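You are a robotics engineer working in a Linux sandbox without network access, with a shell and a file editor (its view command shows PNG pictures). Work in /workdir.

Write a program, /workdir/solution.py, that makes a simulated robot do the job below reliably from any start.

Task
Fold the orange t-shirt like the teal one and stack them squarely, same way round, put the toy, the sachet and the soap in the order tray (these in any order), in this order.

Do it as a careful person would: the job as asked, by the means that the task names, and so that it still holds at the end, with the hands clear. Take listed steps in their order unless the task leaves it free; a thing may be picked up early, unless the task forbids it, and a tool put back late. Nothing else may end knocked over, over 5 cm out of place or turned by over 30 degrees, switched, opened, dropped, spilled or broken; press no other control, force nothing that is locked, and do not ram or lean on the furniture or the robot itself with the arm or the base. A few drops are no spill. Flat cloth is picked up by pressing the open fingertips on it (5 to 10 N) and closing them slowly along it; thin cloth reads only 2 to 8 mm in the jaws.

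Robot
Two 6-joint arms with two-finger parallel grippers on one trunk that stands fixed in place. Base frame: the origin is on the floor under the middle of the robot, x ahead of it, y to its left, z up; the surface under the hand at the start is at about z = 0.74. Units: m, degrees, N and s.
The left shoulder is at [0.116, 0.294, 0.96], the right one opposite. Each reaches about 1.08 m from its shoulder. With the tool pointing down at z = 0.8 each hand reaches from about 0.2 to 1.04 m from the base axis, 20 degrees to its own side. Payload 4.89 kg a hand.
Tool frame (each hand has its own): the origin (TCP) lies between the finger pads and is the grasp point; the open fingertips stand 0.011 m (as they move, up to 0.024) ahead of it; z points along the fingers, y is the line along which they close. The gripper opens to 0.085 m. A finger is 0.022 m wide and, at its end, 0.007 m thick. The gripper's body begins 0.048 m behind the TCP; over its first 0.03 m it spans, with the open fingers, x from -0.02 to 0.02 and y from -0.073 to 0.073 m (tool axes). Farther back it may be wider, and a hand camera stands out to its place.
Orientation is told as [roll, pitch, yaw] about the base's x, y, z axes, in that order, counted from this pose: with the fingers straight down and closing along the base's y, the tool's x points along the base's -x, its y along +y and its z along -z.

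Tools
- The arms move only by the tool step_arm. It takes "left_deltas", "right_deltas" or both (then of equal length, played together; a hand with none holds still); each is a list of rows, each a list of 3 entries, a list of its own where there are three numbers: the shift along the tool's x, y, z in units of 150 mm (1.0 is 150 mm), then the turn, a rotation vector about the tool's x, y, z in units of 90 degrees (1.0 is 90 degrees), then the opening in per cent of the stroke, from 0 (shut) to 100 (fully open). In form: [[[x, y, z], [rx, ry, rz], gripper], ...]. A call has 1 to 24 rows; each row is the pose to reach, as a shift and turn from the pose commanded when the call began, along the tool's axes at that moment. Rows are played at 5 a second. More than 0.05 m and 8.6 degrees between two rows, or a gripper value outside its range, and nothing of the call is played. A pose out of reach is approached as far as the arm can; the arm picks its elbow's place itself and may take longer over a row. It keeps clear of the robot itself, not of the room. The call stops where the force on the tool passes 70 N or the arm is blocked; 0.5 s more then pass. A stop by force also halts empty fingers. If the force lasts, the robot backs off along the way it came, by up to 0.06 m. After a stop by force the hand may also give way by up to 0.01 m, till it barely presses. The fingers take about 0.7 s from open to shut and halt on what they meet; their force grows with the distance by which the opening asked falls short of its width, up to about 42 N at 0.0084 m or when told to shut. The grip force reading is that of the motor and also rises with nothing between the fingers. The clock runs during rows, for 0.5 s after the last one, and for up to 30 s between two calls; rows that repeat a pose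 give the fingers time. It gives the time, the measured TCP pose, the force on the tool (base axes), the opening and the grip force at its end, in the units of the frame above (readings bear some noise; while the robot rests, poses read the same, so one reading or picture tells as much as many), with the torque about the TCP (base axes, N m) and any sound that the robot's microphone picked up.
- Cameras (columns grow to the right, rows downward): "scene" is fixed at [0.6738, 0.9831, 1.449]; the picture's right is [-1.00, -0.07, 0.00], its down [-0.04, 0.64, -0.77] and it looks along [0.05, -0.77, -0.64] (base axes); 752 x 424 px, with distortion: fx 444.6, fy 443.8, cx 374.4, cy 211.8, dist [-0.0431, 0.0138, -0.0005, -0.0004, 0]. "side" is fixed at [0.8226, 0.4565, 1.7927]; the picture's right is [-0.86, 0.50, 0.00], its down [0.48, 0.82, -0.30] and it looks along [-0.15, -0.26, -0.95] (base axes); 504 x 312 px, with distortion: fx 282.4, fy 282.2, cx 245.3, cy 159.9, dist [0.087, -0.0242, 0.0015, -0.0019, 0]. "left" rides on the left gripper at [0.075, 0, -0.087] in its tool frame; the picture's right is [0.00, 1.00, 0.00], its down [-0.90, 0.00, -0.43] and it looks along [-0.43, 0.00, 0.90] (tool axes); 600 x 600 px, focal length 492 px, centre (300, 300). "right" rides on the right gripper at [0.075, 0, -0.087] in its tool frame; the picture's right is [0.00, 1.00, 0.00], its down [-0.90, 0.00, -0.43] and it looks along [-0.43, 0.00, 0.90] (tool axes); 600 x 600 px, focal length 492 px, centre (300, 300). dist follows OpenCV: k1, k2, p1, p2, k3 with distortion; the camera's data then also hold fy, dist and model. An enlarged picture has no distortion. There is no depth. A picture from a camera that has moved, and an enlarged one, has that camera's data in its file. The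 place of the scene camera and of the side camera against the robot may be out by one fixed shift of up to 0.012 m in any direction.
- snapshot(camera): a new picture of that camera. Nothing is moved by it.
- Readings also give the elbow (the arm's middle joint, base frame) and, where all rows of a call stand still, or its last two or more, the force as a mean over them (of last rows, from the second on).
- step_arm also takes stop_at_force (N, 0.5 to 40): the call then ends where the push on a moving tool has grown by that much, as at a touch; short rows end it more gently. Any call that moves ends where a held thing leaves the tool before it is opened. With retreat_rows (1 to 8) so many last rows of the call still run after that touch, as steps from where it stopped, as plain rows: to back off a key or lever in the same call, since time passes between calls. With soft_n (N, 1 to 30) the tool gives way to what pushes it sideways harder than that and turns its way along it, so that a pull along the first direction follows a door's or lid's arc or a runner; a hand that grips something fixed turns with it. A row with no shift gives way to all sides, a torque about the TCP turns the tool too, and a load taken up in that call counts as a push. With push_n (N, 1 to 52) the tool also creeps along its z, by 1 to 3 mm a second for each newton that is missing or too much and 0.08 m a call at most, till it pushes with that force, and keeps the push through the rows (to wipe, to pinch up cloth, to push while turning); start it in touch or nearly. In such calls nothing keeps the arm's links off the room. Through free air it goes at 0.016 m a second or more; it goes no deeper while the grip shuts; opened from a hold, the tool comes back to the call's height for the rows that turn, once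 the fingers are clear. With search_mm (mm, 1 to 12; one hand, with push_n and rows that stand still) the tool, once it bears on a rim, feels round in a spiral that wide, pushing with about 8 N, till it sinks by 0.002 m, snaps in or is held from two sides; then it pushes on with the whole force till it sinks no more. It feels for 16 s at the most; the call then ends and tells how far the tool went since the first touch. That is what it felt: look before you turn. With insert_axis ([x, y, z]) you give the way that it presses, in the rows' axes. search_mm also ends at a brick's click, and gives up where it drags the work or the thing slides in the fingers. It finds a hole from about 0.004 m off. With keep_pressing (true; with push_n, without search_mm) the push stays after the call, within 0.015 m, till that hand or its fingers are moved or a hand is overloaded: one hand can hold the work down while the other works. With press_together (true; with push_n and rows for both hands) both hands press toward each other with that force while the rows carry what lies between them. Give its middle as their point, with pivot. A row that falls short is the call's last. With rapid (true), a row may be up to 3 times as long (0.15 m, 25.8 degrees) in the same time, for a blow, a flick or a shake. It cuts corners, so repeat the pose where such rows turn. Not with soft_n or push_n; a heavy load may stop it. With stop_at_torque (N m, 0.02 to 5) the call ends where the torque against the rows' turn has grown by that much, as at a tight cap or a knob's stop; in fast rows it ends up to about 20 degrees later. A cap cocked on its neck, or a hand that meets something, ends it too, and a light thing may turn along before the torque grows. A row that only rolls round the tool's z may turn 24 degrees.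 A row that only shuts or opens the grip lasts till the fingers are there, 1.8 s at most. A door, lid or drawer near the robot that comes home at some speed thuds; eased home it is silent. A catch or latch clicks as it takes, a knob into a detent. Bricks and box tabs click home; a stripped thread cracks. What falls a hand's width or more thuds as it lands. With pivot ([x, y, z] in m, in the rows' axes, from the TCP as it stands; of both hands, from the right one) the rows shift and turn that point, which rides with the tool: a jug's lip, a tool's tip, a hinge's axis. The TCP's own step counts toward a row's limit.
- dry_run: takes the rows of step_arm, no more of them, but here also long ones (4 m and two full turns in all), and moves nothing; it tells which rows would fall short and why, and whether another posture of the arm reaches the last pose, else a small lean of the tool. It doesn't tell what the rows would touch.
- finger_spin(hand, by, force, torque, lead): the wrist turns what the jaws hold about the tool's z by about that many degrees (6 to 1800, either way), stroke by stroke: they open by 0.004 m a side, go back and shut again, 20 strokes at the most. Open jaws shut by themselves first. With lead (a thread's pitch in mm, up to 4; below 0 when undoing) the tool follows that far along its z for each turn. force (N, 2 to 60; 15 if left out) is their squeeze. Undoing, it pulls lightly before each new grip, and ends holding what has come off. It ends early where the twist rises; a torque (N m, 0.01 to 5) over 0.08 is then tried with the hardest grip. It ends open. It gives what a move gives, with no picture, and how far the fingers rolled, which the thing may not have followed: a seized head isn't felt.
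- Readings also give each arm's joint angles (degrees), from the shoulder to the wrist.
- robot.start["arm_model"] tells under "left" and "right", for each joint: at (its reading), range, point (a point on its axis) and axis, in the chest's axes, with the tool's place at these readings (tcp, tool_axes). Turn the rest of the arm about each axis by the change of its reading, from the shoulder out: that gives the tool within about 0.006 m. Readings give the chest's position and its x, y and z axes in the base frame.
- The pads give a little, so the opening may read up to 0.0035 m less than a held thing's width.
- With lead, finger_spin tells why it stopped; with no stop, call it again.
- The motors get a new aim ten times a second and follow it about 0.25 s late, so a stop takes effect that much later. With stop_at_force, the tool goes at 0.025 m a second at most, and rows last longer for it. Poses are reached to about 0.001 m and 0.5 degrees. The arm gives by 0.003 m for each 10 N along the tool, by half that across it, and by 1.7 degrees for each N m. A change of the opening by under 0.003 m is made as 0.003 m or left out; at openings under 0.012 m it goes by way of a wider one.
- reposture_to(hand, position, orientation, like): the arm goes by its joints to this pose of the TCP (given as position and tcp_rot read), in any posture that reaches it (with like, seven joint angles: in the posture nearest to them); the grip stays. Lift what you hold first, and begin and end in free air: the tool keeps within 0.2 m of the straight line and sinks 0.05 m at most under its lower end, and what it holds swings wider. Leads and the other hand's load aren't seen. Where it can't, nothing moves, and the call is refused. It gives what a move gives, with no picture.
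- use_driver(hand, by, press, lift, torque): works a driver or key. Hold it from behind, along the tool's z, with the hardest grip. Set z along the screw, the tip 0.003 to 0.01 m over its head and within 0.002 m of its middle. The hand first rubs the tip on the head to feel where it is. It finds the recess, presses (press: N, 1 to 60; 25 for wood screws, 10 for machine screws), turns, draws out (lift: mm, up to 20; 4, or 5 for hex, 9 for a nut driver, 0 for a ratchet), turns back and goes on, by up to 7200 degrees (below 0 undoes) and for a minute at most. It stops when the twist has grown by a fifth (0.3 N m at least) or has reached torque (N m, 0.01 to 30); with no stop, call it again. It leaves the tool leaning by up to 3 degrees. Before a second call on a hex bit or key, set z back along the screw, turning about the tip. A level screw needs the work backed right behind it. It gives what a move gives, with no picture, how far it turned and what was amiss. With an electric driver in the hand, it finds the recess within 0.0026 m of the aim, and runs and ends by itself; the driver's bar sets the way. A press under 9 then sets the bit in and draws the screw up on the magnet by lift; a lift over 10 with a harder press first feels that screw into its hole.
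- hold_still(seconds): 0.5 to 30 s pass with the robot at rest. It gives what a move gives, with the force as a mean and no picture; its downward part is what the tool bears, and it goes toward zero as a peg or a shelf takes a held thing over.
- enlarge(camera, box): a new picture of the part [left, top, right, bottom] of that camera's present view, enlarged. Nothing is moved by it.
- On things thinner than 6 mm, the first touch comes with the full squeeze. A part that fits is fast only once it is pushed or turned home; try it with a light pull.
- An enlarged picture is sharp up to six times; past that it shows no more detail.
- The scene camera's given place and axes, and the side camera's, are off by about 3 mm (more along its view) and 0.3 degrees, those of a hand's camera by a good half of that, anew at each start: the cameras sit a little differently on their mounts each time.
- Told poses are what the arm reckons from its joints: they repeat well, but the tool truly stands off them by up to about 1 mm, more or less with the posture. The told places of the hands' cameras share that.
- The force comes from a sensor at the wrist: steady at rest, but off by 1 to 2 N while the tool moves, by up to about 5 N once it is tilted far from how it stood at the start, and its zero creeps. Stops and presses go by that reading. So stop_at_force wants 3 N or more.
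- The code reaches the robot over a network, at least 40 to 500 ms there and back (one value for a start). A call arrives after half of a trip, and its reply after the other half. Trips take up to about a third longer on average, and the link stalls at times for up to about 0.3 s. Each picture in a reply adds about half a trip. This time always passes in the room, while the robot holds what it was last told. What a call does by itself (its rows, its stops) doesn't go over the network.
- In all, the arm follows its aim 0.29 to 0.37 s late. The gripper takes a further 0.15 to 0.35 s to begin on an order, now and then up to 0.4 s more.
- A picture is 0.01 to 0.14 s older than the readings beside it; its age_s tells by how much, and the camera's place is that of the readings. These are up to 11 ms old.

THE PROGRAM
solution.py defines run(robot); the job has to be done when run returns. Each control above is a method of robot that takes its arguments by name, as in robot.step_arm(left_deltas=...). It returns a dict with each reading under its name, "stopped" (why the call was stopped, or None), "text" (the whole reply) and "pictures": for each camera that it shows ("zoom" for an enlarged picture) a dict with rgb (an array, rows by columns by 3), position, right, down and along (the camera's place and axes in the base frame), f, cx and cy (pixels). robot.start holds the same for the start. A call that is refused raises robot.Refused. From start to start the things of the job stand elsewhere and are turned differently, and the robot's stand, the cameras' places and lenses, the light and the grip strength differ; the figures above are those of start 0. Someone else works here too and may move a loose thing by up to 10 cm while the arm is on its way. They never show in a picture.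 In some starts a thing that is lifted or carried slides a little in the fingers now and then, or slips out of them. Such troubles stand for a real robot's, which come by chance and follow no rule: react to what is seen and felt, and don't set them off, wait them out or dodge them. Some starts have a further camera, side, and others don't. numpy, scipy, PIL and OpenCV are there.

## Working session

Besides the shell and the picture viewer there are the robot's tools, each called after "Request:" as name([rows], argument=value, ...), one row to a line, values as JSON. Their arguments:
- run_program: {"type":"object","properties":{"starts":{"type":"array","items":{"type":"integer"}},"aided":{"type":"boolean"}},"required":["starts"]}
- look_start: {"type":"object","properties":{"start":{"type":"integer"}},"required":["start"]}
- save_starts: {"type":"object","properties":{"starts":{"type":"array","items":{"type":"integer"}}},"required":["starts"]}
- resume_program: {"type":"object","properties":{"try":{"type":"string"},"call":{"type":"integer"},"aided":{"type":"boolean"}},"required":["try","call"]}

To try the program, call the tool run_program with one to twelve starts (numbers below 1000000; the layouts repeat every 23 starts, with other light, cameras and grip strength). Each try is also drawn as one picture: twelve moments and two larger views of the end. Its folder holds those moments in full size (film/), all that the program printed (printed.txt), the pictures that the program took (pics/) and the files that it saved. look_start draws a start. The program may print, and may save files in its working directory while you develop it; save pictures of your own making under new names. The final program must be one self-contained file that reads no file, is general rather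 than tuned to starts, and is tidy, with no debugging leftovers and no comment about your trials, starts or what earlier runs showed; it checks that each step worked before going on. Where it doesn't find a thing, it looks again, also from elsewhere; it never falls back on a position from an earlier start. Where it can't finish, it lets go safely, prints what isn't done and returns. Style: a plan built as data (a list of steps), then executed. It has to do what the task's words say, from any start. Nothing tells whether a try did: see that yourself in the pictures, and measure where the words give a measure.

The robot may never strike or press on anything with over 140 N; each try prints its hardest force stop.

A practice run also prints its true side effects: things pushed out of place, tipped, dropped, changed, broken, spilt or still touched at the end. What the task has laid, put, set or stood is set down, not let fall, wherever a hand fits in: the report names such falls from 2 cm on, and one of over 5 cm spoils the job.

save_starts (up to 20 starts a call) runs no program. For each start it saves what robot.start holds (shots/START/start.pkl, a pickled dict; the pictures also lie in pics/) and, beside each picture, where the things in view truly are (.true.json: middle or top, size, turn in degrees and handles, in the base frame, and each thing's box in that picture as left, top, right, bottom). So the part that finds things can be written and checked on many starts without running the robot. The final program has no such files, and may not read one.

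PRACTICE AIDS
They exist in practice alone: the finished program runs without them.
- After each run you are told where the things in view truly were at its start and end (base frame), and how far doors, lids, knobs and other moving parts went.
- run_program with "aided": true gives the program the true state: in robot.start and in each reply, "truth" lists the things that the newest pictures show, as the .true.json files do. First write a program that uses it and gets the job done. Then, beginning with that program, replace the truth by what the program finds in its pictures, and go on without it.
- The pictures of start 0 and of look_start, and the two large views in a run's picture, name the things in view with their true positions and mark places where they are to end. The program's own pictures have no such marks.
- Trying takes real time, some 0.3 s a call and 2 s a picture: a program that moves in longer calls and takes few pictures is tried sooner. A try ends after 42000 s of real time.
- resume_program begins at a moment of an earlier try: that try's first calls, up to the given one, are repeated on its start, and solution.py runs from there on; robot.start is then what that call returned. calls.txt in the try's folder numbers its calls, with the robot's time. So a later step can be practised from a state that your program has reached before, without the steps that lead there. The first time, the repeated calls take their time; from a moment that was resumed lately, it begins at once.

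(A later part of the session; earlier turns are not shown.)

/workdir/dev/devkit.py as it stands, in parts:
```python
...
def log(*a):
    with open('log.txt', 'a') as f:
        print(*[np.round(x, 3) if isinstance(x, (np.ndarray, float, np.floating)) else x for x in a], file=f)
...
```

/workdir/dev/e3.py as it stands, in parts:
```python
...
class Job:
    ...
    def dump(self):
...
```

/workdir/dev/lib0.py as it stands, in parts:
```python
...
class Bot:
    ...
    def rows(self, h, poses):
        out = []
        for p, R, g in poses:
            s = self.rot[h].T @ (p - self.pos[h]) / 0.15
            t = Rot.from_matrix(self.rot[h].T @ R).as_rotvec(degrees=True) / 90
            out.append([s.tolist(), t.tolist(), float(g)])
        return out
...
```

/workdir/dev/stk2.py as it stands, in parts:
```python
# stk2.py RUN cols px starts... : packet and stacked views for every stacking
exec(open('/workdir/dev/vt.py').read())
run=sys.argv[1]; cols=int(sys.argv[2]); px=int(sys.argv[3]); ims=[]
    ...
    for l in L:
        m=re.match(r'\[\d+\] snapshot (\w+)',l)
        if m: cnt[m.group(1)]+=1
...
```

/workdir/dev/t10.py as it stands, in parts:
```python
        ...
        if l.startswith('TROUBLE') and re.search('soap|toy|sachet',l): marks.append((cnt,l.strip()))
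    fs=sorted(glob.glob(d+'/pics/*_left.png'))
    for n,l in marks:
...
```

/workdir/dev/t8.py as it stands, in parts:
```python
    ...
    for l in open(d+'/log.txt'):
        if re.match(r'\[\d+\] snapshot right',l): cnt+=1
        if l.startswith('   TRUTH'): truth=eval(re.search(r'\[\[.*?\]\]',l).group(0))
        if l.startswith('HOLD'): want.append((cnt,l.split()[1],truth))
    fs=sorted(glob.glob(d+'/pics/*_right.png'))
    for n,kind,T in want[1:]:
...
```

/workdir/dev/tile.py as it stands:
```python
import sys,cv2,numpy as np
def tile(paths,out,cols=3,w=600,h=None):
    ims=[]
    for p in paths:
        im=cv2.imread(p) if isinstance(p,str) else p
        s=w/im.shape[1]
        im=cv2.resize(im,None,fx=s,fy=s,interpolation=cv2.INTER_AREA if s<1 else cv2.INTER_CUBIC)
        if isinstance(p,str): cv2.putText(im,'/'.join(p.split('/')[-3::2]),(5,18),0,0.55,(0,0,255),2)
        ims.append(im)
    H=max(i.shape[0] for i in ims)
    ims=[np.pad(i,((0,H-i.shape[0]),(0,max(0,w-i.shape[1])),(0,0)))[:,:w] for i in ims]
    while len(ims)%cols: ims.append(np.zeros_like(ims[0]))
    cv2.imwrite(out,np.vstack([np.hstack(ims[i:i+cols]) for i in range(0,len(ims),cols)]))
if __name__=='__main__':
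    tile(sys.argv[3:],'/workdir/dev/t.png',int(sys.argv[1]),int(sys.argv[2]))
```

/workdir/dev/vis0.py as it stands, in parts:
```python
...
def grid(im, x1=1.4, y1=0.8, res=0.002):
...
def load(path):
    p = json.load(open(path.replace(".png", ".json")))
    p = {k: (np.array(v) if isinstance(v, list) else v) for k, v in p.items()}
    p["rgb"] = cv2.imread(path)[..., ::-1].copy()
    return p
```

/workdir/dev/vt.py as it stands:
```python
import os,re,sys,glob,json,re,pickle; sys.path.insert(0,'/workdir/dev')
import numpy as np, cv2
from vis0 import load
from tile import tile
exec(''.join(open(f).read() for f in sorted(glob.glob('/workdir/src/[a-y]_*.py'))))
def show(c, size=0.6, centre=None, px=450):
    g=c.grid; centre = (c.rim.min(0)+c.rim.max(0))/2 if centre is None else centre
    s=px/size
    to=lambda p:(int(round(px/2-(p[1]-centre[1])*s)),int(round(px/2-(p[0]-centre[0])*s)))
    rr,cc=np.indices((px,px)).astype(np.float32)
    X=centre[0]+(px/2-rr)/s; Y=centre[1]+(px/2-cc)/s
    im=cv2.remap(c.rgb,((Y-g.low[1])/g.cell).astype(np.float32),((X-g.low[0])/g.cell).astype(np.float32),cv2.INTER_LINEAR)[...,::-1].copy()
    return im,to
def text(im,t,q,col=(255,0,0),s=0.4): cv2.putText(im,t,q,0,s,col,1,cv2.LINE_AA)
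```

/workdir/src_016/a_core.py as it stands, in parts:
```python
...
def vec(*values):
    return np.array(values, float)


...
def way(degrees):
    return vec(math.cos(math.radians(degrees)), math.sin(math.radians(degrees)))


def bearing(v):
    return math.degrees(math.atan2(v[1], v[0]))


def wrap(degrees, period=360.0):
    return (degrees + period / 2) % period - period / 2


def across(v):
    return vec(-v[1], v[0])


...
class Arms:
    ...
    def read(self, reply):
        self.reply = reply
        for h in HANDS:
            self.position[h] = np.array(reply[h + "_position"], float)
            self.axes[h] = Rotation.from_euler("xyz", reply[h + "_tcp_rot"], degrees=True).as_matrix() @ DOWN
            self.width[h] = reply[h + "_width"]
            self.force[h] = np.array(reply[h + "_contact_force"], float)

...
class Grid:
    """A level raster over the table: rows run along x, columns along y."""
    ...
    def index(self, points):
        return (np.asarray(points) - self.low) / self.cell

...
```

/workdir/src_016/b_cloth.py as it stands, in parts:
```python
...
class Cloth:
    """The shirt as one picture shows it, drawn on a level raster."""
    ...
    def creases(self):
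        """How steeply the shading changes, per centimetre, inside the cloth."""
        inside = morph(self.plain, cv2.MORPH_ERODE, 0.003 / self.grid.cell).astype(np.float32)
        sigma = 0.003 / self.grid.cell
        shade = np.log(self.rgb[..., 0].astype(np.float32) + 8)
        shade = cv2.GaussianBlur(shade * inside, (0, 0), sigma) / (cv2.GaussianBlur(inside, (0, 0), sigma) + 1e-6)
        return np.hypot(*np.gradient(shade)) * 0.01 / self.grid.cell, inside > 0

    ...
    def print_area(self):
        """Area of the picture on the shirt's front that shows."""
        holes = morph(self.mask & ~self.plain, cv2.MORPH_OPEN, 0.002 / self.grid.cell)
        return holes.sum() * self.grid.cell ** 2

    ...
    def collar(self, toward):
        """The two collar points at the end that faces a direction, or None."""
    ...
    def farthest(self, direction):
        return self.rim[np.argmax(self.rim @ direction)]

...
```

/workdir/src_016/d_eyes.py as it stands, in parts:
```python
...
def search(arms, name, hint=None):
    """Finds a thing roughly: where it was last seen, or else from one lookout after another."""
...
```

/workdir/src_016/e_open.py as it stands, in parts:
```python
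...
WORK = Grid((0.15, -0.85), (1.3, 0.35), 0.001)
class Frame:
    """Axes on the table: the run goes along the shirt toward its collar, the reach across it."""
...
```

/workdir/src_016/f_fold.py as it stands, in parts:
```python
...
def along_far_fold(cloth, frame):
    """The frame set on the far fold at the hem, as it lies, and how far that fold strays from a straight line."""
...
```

View /workdir/dev/t.png

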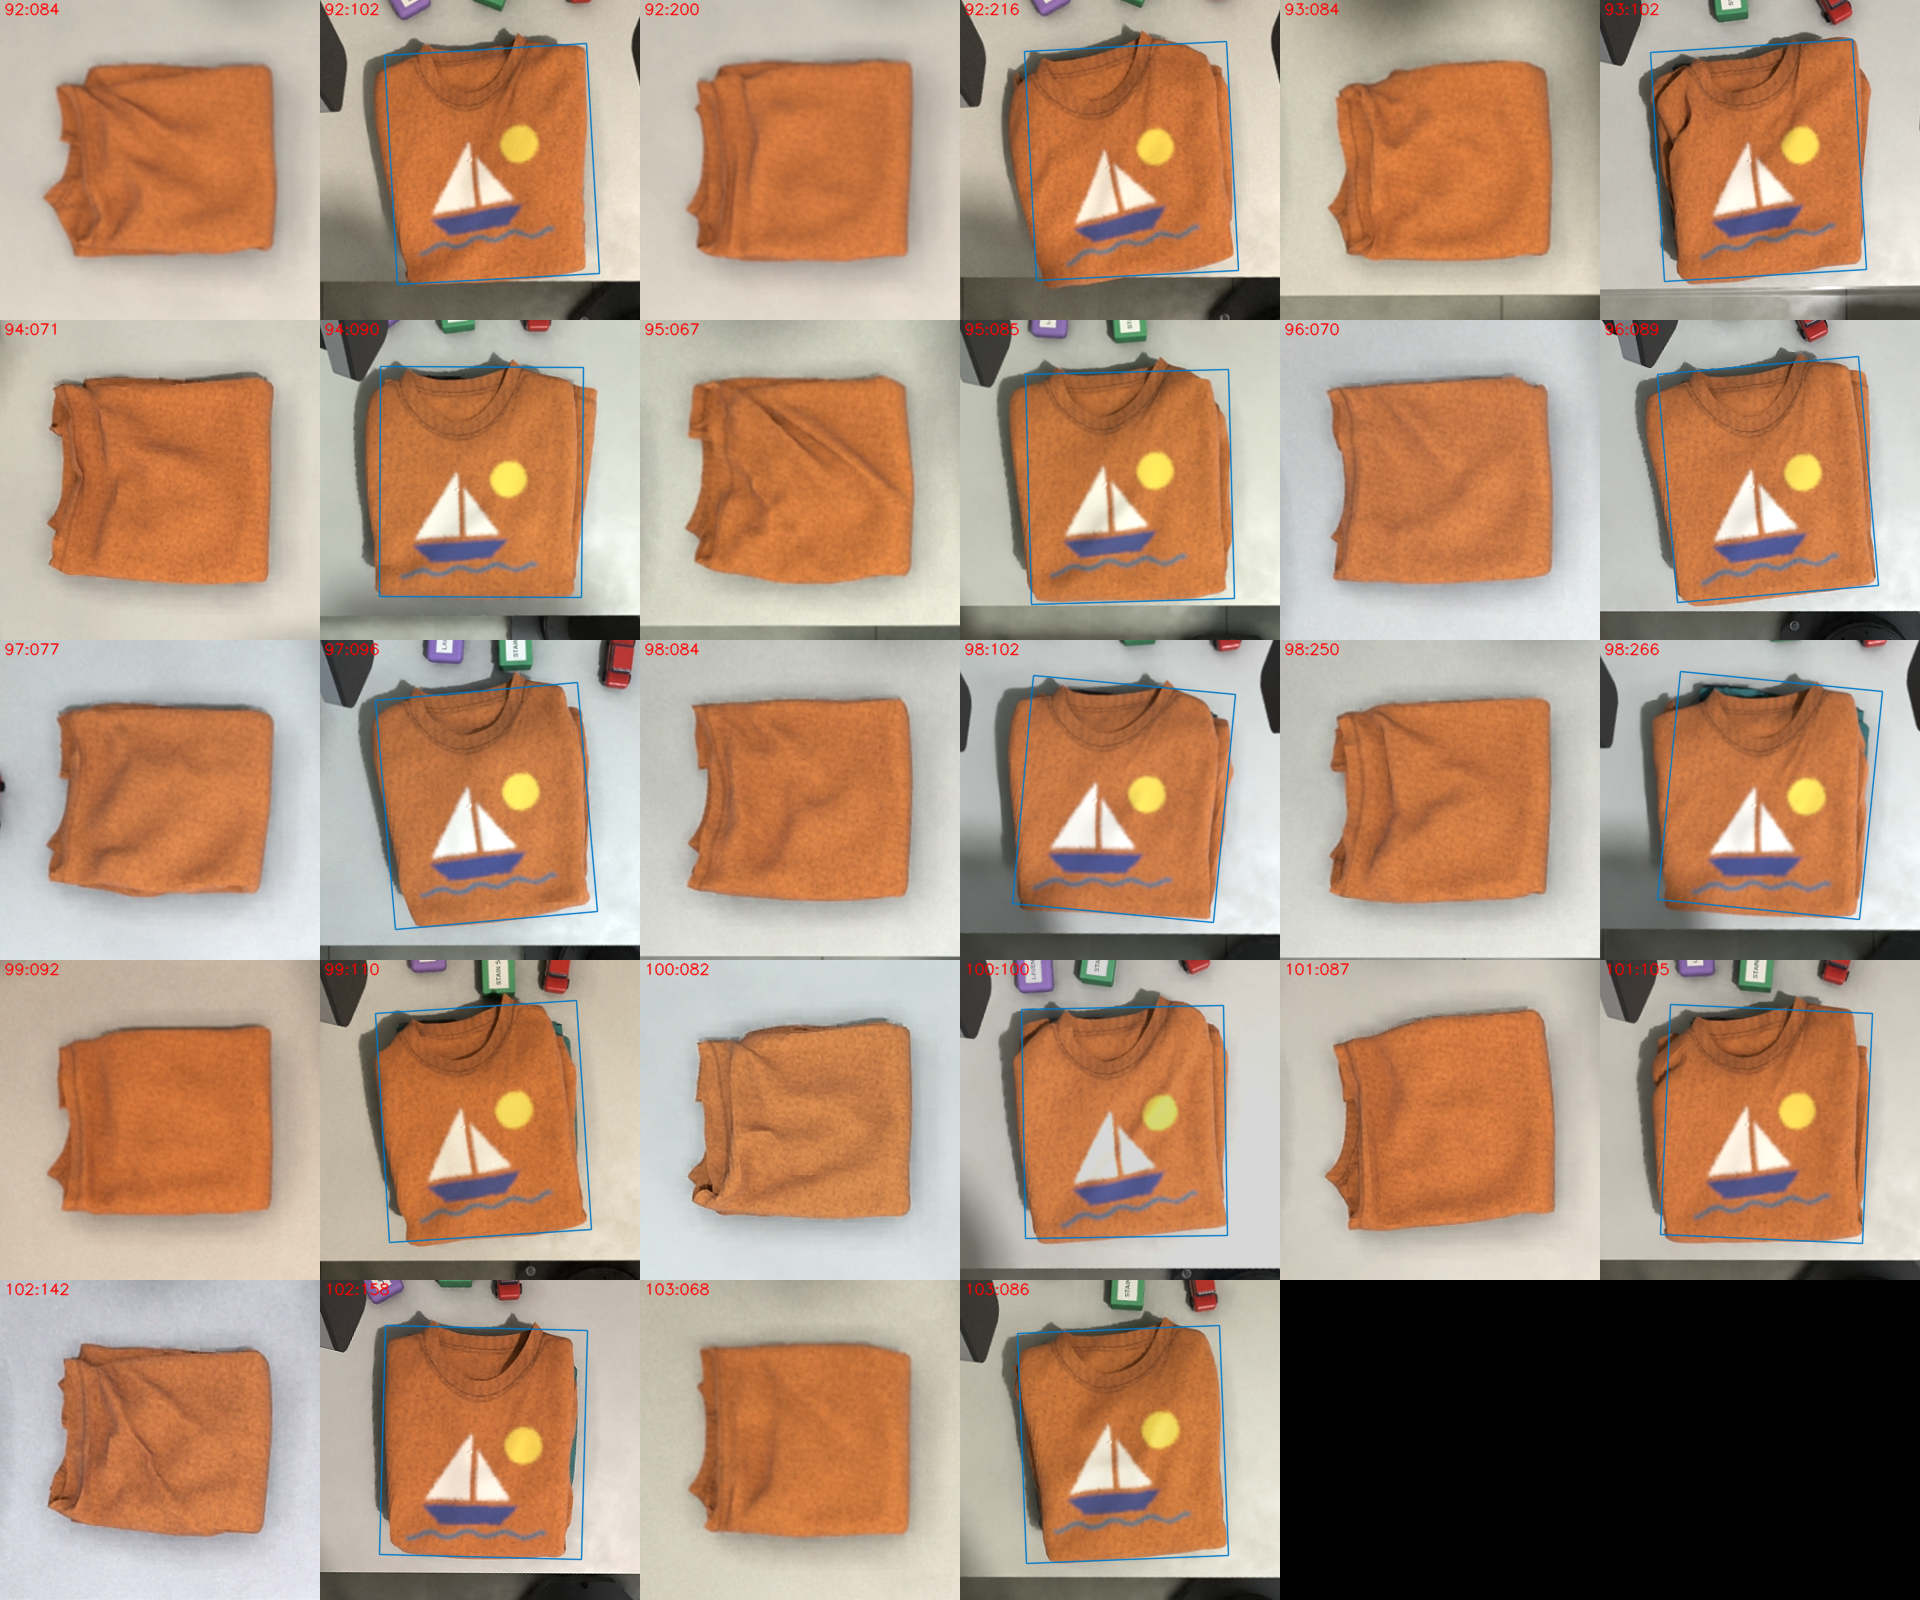

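```bash
cd /workdir; cat dev/t9.py; python3 dev/t9.py 016 $(seq 92 103); python3 dev/t9.py 015 $(seq 69 80)
```

```text
# truth corners in the local frame at strip, packet and stack
import re,sys,numpy as np
run=sys.argv[1]
for s in sys.argv[2:]:
    T=None; out={}; pile=None
    for l in open(f'/workdir/runs/{run}_start{s}/log.txt'):
        if l.startswith('   TRUTH'):
            T=np.array(eval(re.search(r'\[\[.*?\]\]',l).group(0))); N=np.array(eval(re.search(r'neck (\[.*?\])',l).group(1))); top=l.split()[-1]
        f=lambda x:[float(v) for v in x.split()]
        if l.startswith('PILE'): m=re.match(r'PILE \[(.*?)\] (\S+)',l); pile=(np.array(f(m.group(1))),float(m.group(2)))
        if l.startswith(('SQUARE','STACKED')):
            if l.startswith('SQ'):
                m=re.search(r'at \[(.*?)\] (\S+)',l); o,h=np.array(f(m.group(1))),float(m.group(2)); k='strip' if float(l.split()[2])>0.35 else 'packet'; sg=-1
            else: (o,h),k,sg=pile,'stack',1
            a=np.array([np.cos(np.radians(h)),np.sin(np.radians(h))]); n=sg*np.array([-a[1],a[0]])
            P=np.vstack([T,N]); R=np.c_[(P[:,:2]-o)@a,(P[:,:2]-o)@n,P[:,2]-(0.781 if k=='stack' else 0.74)]*1000
            R[:2]=R[:2][np.argsort(-R[:2,1])]
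            out[k]=' '.join('(%4d %4d %2d)'%tuple(r) for r in R)+' top %d'%(1000*(float(top)-(0.781 if k=='stack' else 0.74)))
    for k,v in out.items(): print(s,'%-6s'%k,v)
    print()
92 strip  (-232   28 13) (-220  -27 15) ( 128   33 34) ( 125  -49  7) ( 234    0  2) top 36
92 packet ( 102   22  6) ( 102  -28  7) (  11   43 25) (   4  -44  5) ( 109    8  2) top 39
92 stack  ( 106  125 -12) ( 104  -58  5) (  47   42  6) (  44   -4 15) ( 118   34  1) top 32

93 strip  (-233   30 19) (-219  -19 15) ( 148    6 33) (  91  -29  6) ( 226    3  2) top 48
93 packet ( 105   42  2) (  90  -20  7) (  36   12 18) ( -32  -28  5) ( 101   10  2) top 43
93 stack  ( 103   81  6) ( 102  -80  8) (  66   -7  7) (  -3  -33 27) ( 112    1  2) top 40

94 strip  (-236   44 10) (-228  -34 10) ( 119   10 33) ( 131  -48  5) ( 231    1  2) top 45
94 packet ( -56  109 48) ( 112   86 47) (  40   17 47) (  -7   15 54) (  62   95 43) top 71
94 stack  ( 113   72  6) ( 108  -97  7) (  33   13  6) (  24  -33 13) ( 114   21  2) top 30

95 strip  (-235   38 15) (-226  -59 11) ( 110   31 40) ( 127  -50  7) ( 227   -4  3) top 40
95 packet ( 117   56 18) ( 104  -57 16) (  20   49 12) (  12  -43  5) ( 111    8  2) top 40
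95 stack  ( 108   94  3) (  93  -87  9) (  42   43  8) (  40  -33 22) ( 123   16 -3) top 33

96 strip  (-229   36  7) (-230  -40 21) ( 119   50 33) ( 136  -58  8) ( 234   -5  3) top 33
96 packet ( 111   43  9) ( 112  -40  8) (  13   66 11) (  14  -53  6) ( 109    5  2) top 39
96 stack  ( 104   82  8) ( 113  -78  9) (  35   52  7) (  43  -27 12) ( 116   10  2) top 32

97 strip  (-231   27  8) (-221  -34 19) ( 120    5 33) ( 129  -49  5) ( 226    0  3) top 48
97 packet ( 106   33  9) ( 100  -25  8) (  13    7 27) (  12  -48  5) ( 105    4  3) top 43
97 stack  (  96   73  2) (  95  -69  9) (  42   22  5) (  47  -37 25) ( 126    7 -2) top 36

98 strip  (-244   33 12) (-229  -52  8) ( 142   17 28) ( 118  -56  8) ( 222   -7  2) top 37
98 packet ( 113   44 14) ( 110  -55 20) (  19   20 23) (  -1  -52  7) ( 101   -1  2) top 40
98 stack  ( 100  119 -12) (  93  -62  9) (  31   27  6) (  41  -16 14) ( 107   14  2) top 38

99 strip  (-227   19  6) (-223  -29 12) ( 139   18 40) ( 134  -62  5) ( 225  -11  2) top 48
99 packet ( 108   22 11) ( 103  -34  6) (  34   18 21) (  13  -57  5) ( 104   -4  2) top 36
99 stack  (  95   56  3) (  86  -39  4) (  33   30  7) (  42  -45 31) ( 112   13  2) top 39

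100 strip  (-235   22  8) (-228  -26 13) ( 133   11 38) ( 131  -57 11) ( 226  -19  2) top 46
100 packet ( 112   20 13) ( 103  -25  5) (  21   11 17) (   9  -51 10) ( 102  -10  2) top 42
100 stack  ( 111   78  8) ( 111  -62  6) (  33   40 14) (  39  -33 16) ( 113    4  2) top 39

101 strip  (-235   35 10) (-230  -29 17) ( 133   18 33) ( 132  -39  6) ( 228    0  2) top 46
101 packet ( 102   42  7) ( 107  -33  6) (  15   24 25) (  12  -34  5) ( 106   12  2) top 39
101 stack  (  93  103  0) (  91  -47  9) (  37   26 10) (  38  -14 13) ( 113   23  2) top 44

102 strip  (-227   22 18) (-215  -41 12) ( 125    9 33) ( 133  -71  8) ( 226   -6  2) top 45
102 packet ( 113   15 14) ( 113  -37 13) (  22   10 27) (  17  -67  5) ( 109   -2  2) top 44
102 stack  ( 103   58  2) (  97  -66  5) (  30   12  7) (  33  -56 23) ( 115    0  2) top 35

103 strip  (-231   32 12) (-229  -44  8) ( 114   44 27) ( 123  -53  5) ( 228    2  2) top 35
103 packet ( 101   25 13) (  96  -53 23) (   3   44 11) (   5  -57  5) ( 108    0  2) top 42
103 stack  ( 101   66  2) (  86  -69  2) (  15   42 12) (  35  -48 31) ( 118    3  0) top 38

69 strip  (-227   26  8) (-234  -47 14) ( 128   10 20) ( 131  -61  6) ( 232  -19  2) top 36
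69 packet ( 108   39 16) ( 113  -35  5) (  -3   14 15) (   8  -56  6) ( 104   -5  2) top 40
69 stack  (  98   90  3) ( 112  -69  9) (  14   20 13) (  43  -34 15) ( 109   -5  2) top 34

70 strip  (-230   33 15) (-225  -67 17) ( 126   24 43) ( 129  -54 12) ( 222  -14  2) top 48
70 packet ( 109   41  8) ( 120  -63  8) (  31   34 17) (  20  -44 10) ( 107   -1  2) top 38
70 stack  ( 101   68  4) ( 116 -106  2) (  51   33  5) (  36  -43 10) ( 121    9  1) top 39

71 strip  (-218   29 11) (-230  -50 13) ( 111   33 40) ( 141  -42 14) ( 225  -16  2) top 40
71 packet (  98   31 12) ( 104  -51 12) (  15   44 17) (  23  -41 13) ( 106  -11  2) top 41
71 stack  (  92   55  2) (  85  -99  2) (  25   43 11) (  43  -35 19) ( 118   -8  2) top 37

72 strip  (-221   34  6) (-218  -56 16) ( 119   23 31) ( 140  -51  7) ( 236   -3  2) top 38
72 packet ( 110   49  9) ( 113  -52 14) (  15   36 23) (  18  -43  5) ( 113    8  2) top 38
72 stack  (  97   67  2) ( 106  -76  8) (  42   27 12) (  34  -40 16) ( 116    4  2) top 33

73 strip  (-229   31 14) (-228  -57 14) ( 118   14 36) ( 139  -53  6) ( 218  -19  2) top 42
73 packet ( 109   42  8) ( 108  -58  8) (  18   26 15) (  23  -49  5) (  99  -11  2) top 48
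73 stack  (  97   81  4) (  97  -83  3) (  26   23 11) (  40  -41 20) ( 106  -19  2) top 37

74 strip  (-232   47 12) (-222  -44 14) ( 133    3 30) ( 130  -50  5) ( 226   -2  2) top 38
74 packet ( 113   65 14) (  95  -43  7) (  22   11 21) (  12  -44  5) ( 104    9  2) top 41
74 stack  (  81  124 -24) (  97  -82  4) (  40   10  5) (  48  -33 14) ( 124    0 -2) top 33

75 strip  (-226   14 22) (-219  -56  9) ( 133    4 38) ( 125  -60  5) ( 225    0  2) top 48
75 packet ( 109   23  5) ( 117  -54 14) (  15    3 20) (   8  -57  5) ( 105    5  2) top 44
75 stack  ( 109   71  2) ( 102  -77  5) (  39    6 10) (  53  -40 32) ( 112    8  2) top 40

76 strip  (-237   35  9) (-232  -56 27) ( 116   22 42) ( 130  -51  6) ( 231   -9  3) top 44
76 packet ( 123   42 12) (  95  -29  3) (  20   30 24) (   7  -44  5) ( 108   -2  2) top 37
76 stack  ( 115   73  7) (  97  -73 16) (  28   39  7) (  31  -40 13) ( 117   -9  1) top 31

77 strip  (-234   35 10) (-205  -47 26) ( 144   24 35) ( 111  -55 18) ( 220   -4  2) top 43
77 packet ( 105   43 12) ( 105  -39  9) (  36   39 14) (  -5  -52 15) (  95    3  2) top 44
77 stack  (  96   63  2) (  95  -47 23) (  51   39 15) (  33  -60 20) ( 114   -8  3) top 40

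78 strip  (-227   20 12) (-235  -29 14) ( 139   10 29) ( 140  -55  5) ( 223  -10  2) top 42
78 packet ( 117   28  5) ( 101  -35  5) (  24   13 23) (  17  -53  4) (  97   -4  2) top 37
78 stack  ( 117   65 12) ( 100  -70 11) (  40   26  6) (  34  -59 25) ( 112  -16  2) top 33

79 strip  (-234   44  6) (-228  -62 17) ( 112   33 35) ( 130  -55  9) ( 230   -2  2) top 35
79 packet ( 115   50 19) ( 103  -49 11) (   6   45 14) (  14  -49  7) ( 109   10  2) top 38
79 stack  ( 112   79  6) (  86  -86  2) (  30   40  6) (  45  -35 25) ( 120    2 -1) top 35

80 strip  (-235   34 13) (-218  -64 12) ( 109   48 33) ( 129  -54  8) ( 224  -15  2) top 37
80 packet ( 121   42 16) (  95  -61 16) (  -2   60 10) (   3  -48  6) (  95   -5  2) top 42
80 stack  ( 118   96 -1) (  94  -91  5) (  25   44  8) (  32  -30 16) ( 107   -8  2) top 35
```

```bash
cd /workdir; python3 dev/stk.py 016 4 400 94 96 99 101 102
```

```text
(no output)
```

View /workdir/dev/t.png

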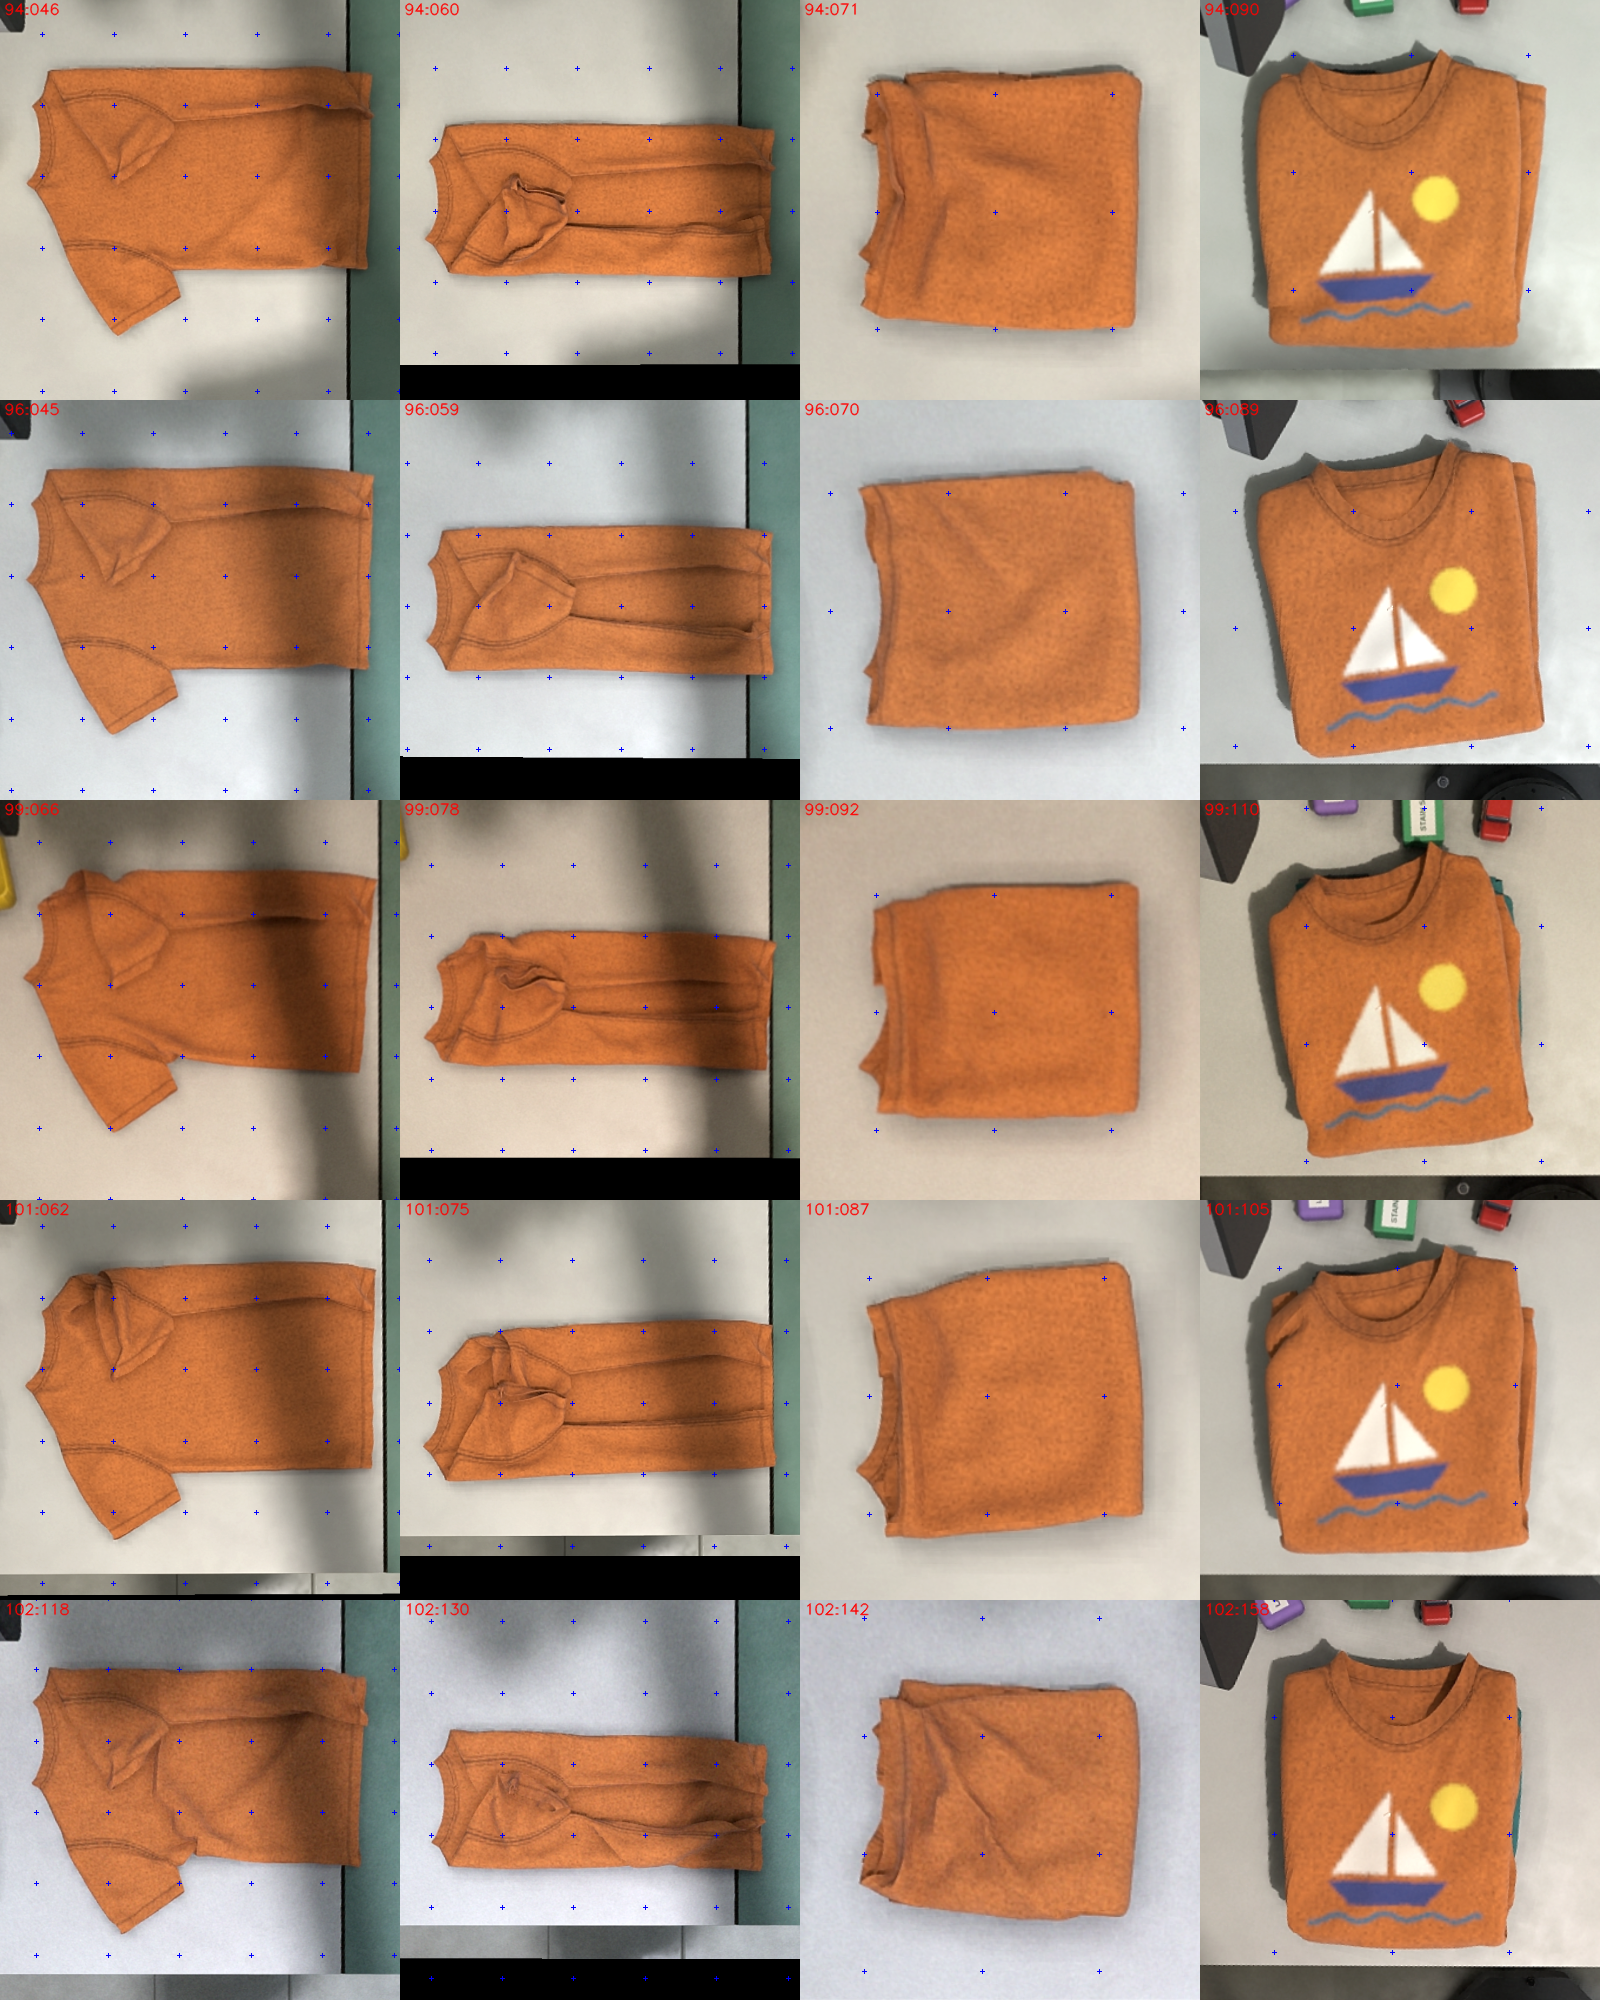

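```bash
cd /workdir; cat > dev/t12.py <<'E'
# per stacking: features before, outline after
exec(open('/workdir/dev/vt.py').read())
G=Grid((0.1,-0.7),(1.2,0.8),0.001); rows=[]
F=lambda x:np.array([float(v) for v in re.findall(r'-?\d+\.?\d*(?:e-?\d+)?',x)])
for d in sum((sorted(glob.glob(f'/workdir/runs/{r}_start*')) for r in sys.argv[1:]),[]):
    cnt={'left':0,'right':0,'scene':0}; pin={}; R={}
    for l in open(d+'/log.txt'):
        m=re.match(r'\[\d+\] snapshot (\w+)',l)
        if m: cnt[m.group(1)]+=1
        if l.startswith('   TRUTH'): N=np.array(eval(re.search(r'neck (\[.*?\])',l).group(1)))
        if l.startswith('PILE'): p=F(l); pile=Frame(p[:2],way(p[2]),across(way(p[2])))
        if l.startswith('pinch'): pin[l.split()[1]]=F(l)[:2]
        if l.startswith('SQUARE'):
            m=re.search(r'at \[(.*?)\] (\S+)',l); a=way(float(m.group(2))); fr=Frame(F(m.group(1)),a,-across(a)); v=F(l)
            if v[0]>0.35:
                c=F(l.split('collar')[1]); R.update(sl=v[0],wh=v[1],wc=v[2],slant=c[2]-c[0] if len(c) else np.nan,nk=(c[1]+c[3])/2 if len(c) else np.nan); sfr=fr
            else:
                R.update(pw=v[3],pturn=wrap(bearing(fr.along)-bearing(sfr.along))/1000,hem=sfr.read(pin['left'])[0]-sfr.read(pin['right'])[0]); pfr=fr
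        if l.startswith('STACKED'):
            R['fold']=pfr.read(pin['right'])[0]-pfr.read(pin['left'])[0]
            R['foldS']=sfr.read(pin['right'])[0]-sfr.read(pin['left'])[0]
            c=Cloth(load(sorted(glob.glob(d+'/pics/*_left.png'))[cnt['left']]),G,0.792)
            run,reach=pile.read(c.rim); lo=(run<-0.06)&(run>-0.11); hi=run>0.03
            R.update(Lf=reach[lo].max(),Rf=reach[lo].min(),Lc=reach[hi].max(),Rc=reach[hi].min(),neck=pile.read(N[:2])[1],r0=run.min(),r1=run.max())
            R['W']=np.ptp(reach); R['skew']=(R['Lc']+R['Rc']-R['Lf']-R['Rf'])/2
            rows.append((d[-12:].replace('start',''),dict(R)))
K=list(rows[0][1]); print(' '*8,*['%6s'%k for k in K])
for n,R in rows: print('%-8s'%n,*['%6.0f'%(1000*R[k]) for k in K])
A=np.array([[R[k] for k in K] for _,R in rows]); A=np.where(np.isnan(A),np.nanmean(A,0),A)
print('mean    ',*['%6.0f'%(1000*x) for x in A.mean(0)]); print('sd      ',*['%6.0f'%(1000*x) for x in A.std(0)])
C=np.corrcoef(A.T)
for k in ('neck','skew','W','r1'): print('%-8s'%k,*['%6.2f'%x for x in C[K.index(k)]])
pickle.dump((K,A),open('/tmp/t12.pkl','wb'))
E
python3 dev/t12.py 015 016
```

```text
             sl     wh     wc  slant     nk     pw  pturn    hem   fold  foldS     Lf     Rf     Lc     Rc   neck     r0     r1      W   skew
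/015_69     480    206    200      0    -16    210      3      2      8      1    101   -109    117   -113     -6   -128    126    230      5
/015_70     473    206    196      5    -13    216      0      4     10     10    102   -114    114   -118     10   -123    136    233      4
/015_71     481    205    203     14    -11    213      5      2      6     -7    102   -107    111   -109     -9   -121    131    220      3
/015_72     486    215    214      0     -4    221      2     -1     10      3    110   -109    121   -112      4   -127    127    233      3
/015_73     467    206    200      2    -20    216      3     -1      9      2    103   -109    111   -112    -20   -127    119    223      2
/015_74     481    211    209      5     -2    218      4     -1      8     -4    106   -107    125   -121     -0   -116    135    246      2
/015_75     481    200    194     17      3    206      3     10     14      7     98   -105    119    -98      8   -124    128    224     14
/015_76     484    206    205      3     -8    216     -1     -5     -3     -0    108   -102    118   -112    -10   -122    127    230     -0
/015_77     476    196    187     17     -2    195     -0     16      8      9     86    -96    102   -102     -8   -127    124    204      5
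/015_78     481    200    197     11     -5    202      2     -1      7      1     92   -108    103   -115    -17   -124    125    218      2
/015_79     477    216    204      1     -4    216      4      0     -3    -13    113   -105    119   -112      2   -121    137    231     -0
/015_80     474    194    201      2    -14    212      3     -4     -6    -13    107   -107    116   -118     -8   -126    121    234     -1
016_100     488    196    197     14    -14    206      0     10      3      2    107   -106    118   -111      4   -128    132    229      3
016_101     494    210    201     25     -1    221      4      3      9     -2    114   -107    124   -108     24   -130    135    232      4
016_102     466    182    191      2     -4    199     -2      6     -1      5    100    -97    106    -99     -0   -124    127    206      2
016_103     480    201    197      8      8    206      1     -2      1     -2     91   -107    113   -105      4   -124    132    220     11
/016_92     493    192    206     22      9    203      1     11     -0     -3    106    -95    122   -106     13   -126    135    228      2
/016_92     492    204    213      9     -1    213      1     10      7      6    115   -103    130   -108     35   -131    136    237      5
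/016_93     489    199    200     20      6    211      1     11      5      2     94   -107    111   -124      1   -127    126    235     -0
/016_94     485    214    213      5     -2    221     -2      1     -1      4    115   -104    124   -121     22   -125    128    246     -4
/016_95     476    205    204      4     -5    220      1      3     -6     -9    114   -106    127   -107     17   -121    134    234      6
/016_96     483    205    200      0     -8    215      3     -3      4     -5    110   -105    125   -114     11   -128    129    239      3
/016_97     477    191    203      9     -1    204     -0      3     12     12    100   -101    115   -112      8   -124    137    227      2
/016_98     483    206    197     11      1    213      0      5      2      2    110   -106    128   -113     21   -127    127    240      6
/016_98     485    205    197     10     -7    213      3      7     11      3    110   -106    132   -101     15   -132    123    238     13
/016_99     489    191    185     17     -5    199      1      9      3      0    100   -103    112   -102     14   -129    133    215      7
mean        482    202    201      9     -5    211      2      4      5      0    104   -105    118   -111      5   -125    130    229      4
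sd            7      8      7      7      7      7      2      5      5      6      8      4      8      7     13      3      5     10      4
neck       0.55   0.14   0.24   0.26   0.44   0.25  -0.18   0.33  -0.01   0.13   0.58   0.11   0.73   0.16   1.00  -0.39   0.56   0.47   0.23
skew       0.08  -0.07  -0.41   0.25   0.19  -0.22   0.22   0.31   0.44   0.22  -0.21  -0.10   0.19   0.68   0.23  -0.26   0.00  -0.18   1.00
W          0.37   0.63   0.68  -0.22   0.00   0.78   0.21  -0.32  -0.07  -0.22   0.71  -0.43   0.82  -0.61   0.47  -0.01   0.17   1.00  -0.18
r1         0.33   0.08   0.24   0.20   0.33   0.10   0.03   0.15  -0.03  -0.06   0.29   0.09   0.30   0.04   0.56   0.26   1.00   0.17   0.00
```

```bash
cd /workdir; cat > dev/t13.py <<'E'
# far shoulder crispness in every face-down READY picture
exec(open('/workdir/dev/vt.py').read())
ims=[]; res=[]
for d in sum((sorted(glob.glob(f'/workdir/runs/{r}_start*')) for r in sys.argv[1:]),[]):
    cnt=0; L=open(d+'/log.txt').read().split('\n')
    for i,l in enumerate(L):
        if re.match(r'\[\d+\] snapshot right',l): cnt+=1
        if l.startswith('READY'):
            ok=L[i+1].startswith('STEP 2')
            f=sorted(glob.glob(d+'/pics/*_right.png'))[cnt]; c=Cloth(load(f),WORK,0.743)
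            if c.print_area()>2e-4 or c.area<0.1: continue
            far=c.rim[:,0].max(); fr=Frame(vec(far,c.rim[:,1].min()),way(90),way(0))
            fr,stray=along_far_fold(c,fr); col=c.collar(fr.along)
            if col is None: continue
            runs,rs=fr.read(col); sh=fr.read(c.farthest(fr.along+fr.out))
            steep,inside=c.creases(); r,q=fr.read(c.grid.xy)
            box=(r>runs.mean()-0.12)&(r<runs.mean()-0.02)&(q>-0.05)&(q<0)
            body=inside&(q<-0.09)&(r<0.27)
            res.append((sh[0]+sh[1]-runs.mean(),np.ptp(runs),stray,c.mask[box].mean(),np.sqrt(np.mean(steep[box&inside]**2)),c.area,ok,d[-12:].replace('start',''),c))
for r in sorted(res,key=lambda r:-r[0]):
    print('%s short %4.0f slant %3.0f stray %3.0f fill %.2f rough %.3f area %.4f %s'%(r[7],1000*r[0],1000*r[1],1000*r[2],r[3],r[4],r[5],r[6]))
    im,to=show(r[8],0.54,px=300); im=np.clip(im*(215/np.percentile(im[...,2],85)),0,255).astype(np.uint8); text(im,'%s %d %d %s'%(r[7],1000*r[0],1000*r[1],r[6]),(4,14),(0,0,255),0.45); ims.append(im)
tile(ims,'/workdir/dev/t.png',6,300)
E
python3 dev/t13.py 015 016
```

```text
/015_73 short  -17 slant  10 stray  20 fill 0.98 rough 0.121 area 0.1295 False
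016_103 short  -19 slant  10 stray   8 fill 1.00 rough 0.079 area 0.1281 True
016_102 short  -23 slant   1 stray   4 fill 1.00 rough 0.111 area 0.1276 True
/016_98 short  -26 slant  34 stray  12 fill 0.99 rough 0.188 area 0.1289 False
/016_98 short  -27 slant  14 stray   2 fill 0.99 rough 0.097 area 0.1301 True
/016_96 short  -28 slant   7 stray   3 fill 0.99 rough 0.095 area 0.1362 True
/016_95 short  -29 slant   6 stray   1 fill 0.99 rough 0.110 area 0.1325 True
/015_72 short  -29 slant   5 stray   3 fill 0.98 rough 0.115 area 0.1374 True
/015_69 short  -30 slant   6 stray   3 fill 0.96 rough 0.100 area 0.1373 True
/016_94 short  -30 slant   8 stray   3 fill 0.98 rough 0.094 area 0.1366 True
/016_97 short  -31 slant  11 stray   7 fill 0.98 rough 0.117 area 0.1254 True
/015_80 short  -31 slant   3 stray   2 fill 0.96 rough 0.133 area 0.1347 True
/015_76 short  -31 slant   6 stray   4 fill 0.96 rough 0.107 area 0.1391 True
/015_73 short  -31 slant   3 stray   7 fill 0.96 rough 0.140 area 0.1314 True
/015_79 short  -31 slant   7 stray   4 fill 0.95 rough 0.108 area 0.1338 True
/015_74 short  -32 slant   9 stray   4 fill 0.98 rough 0.098 area 0.1336 True
/015_78 short  -32 slant  14 stray   4 fill 0.96 rough 0.146 area 0.1352 True
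/015_75 short  -35 slant  18 stray   7 fill 0.96 rough 0.140 area 0.1253 True
/016_92 short  -38 slant  10 stray   4 fill 0.94 rough 0.091 area 0.1383 True
/016_98 short  -39 slant  13 stray   3 fill 0.93 rough 0.103 area 0.1347 True
/016_92 short  -39 slant  23 stray   3 fill 0.93 rough 0.102 area 0.1323 True
/015_77 short  -40 slant  15 stray   8 fill 0.95 rough 0.150 area 0.1293 True
/015_71 short  -44 slant  19 stray   3 fill 0.87 rough 0.117 area 0.1314 True
/016_93 short  -48 slant  22 stray  10 fill 0.91 rough 0.176 area 0.1394 True
/015_70 short  -48 slant   7 stray   6 fill 0.87 rough 0.146 area 0.1326 True
/015_70 short  -52 slant  14 stray   5 fill 0.78 rough 0.139 area 0.1415 False
016_100 short  -56 slant  17 stray   5 fill 0.82 rough 0.148 area 0.1353 True
/016_99 short  -57 slant  20 stray  14 fill 0.77 rough 0.147 area 0.1326 True
016_101 short  -64 slant  27 stray   7 fill 0.73 rough 0.257 area 0.1401 True
```

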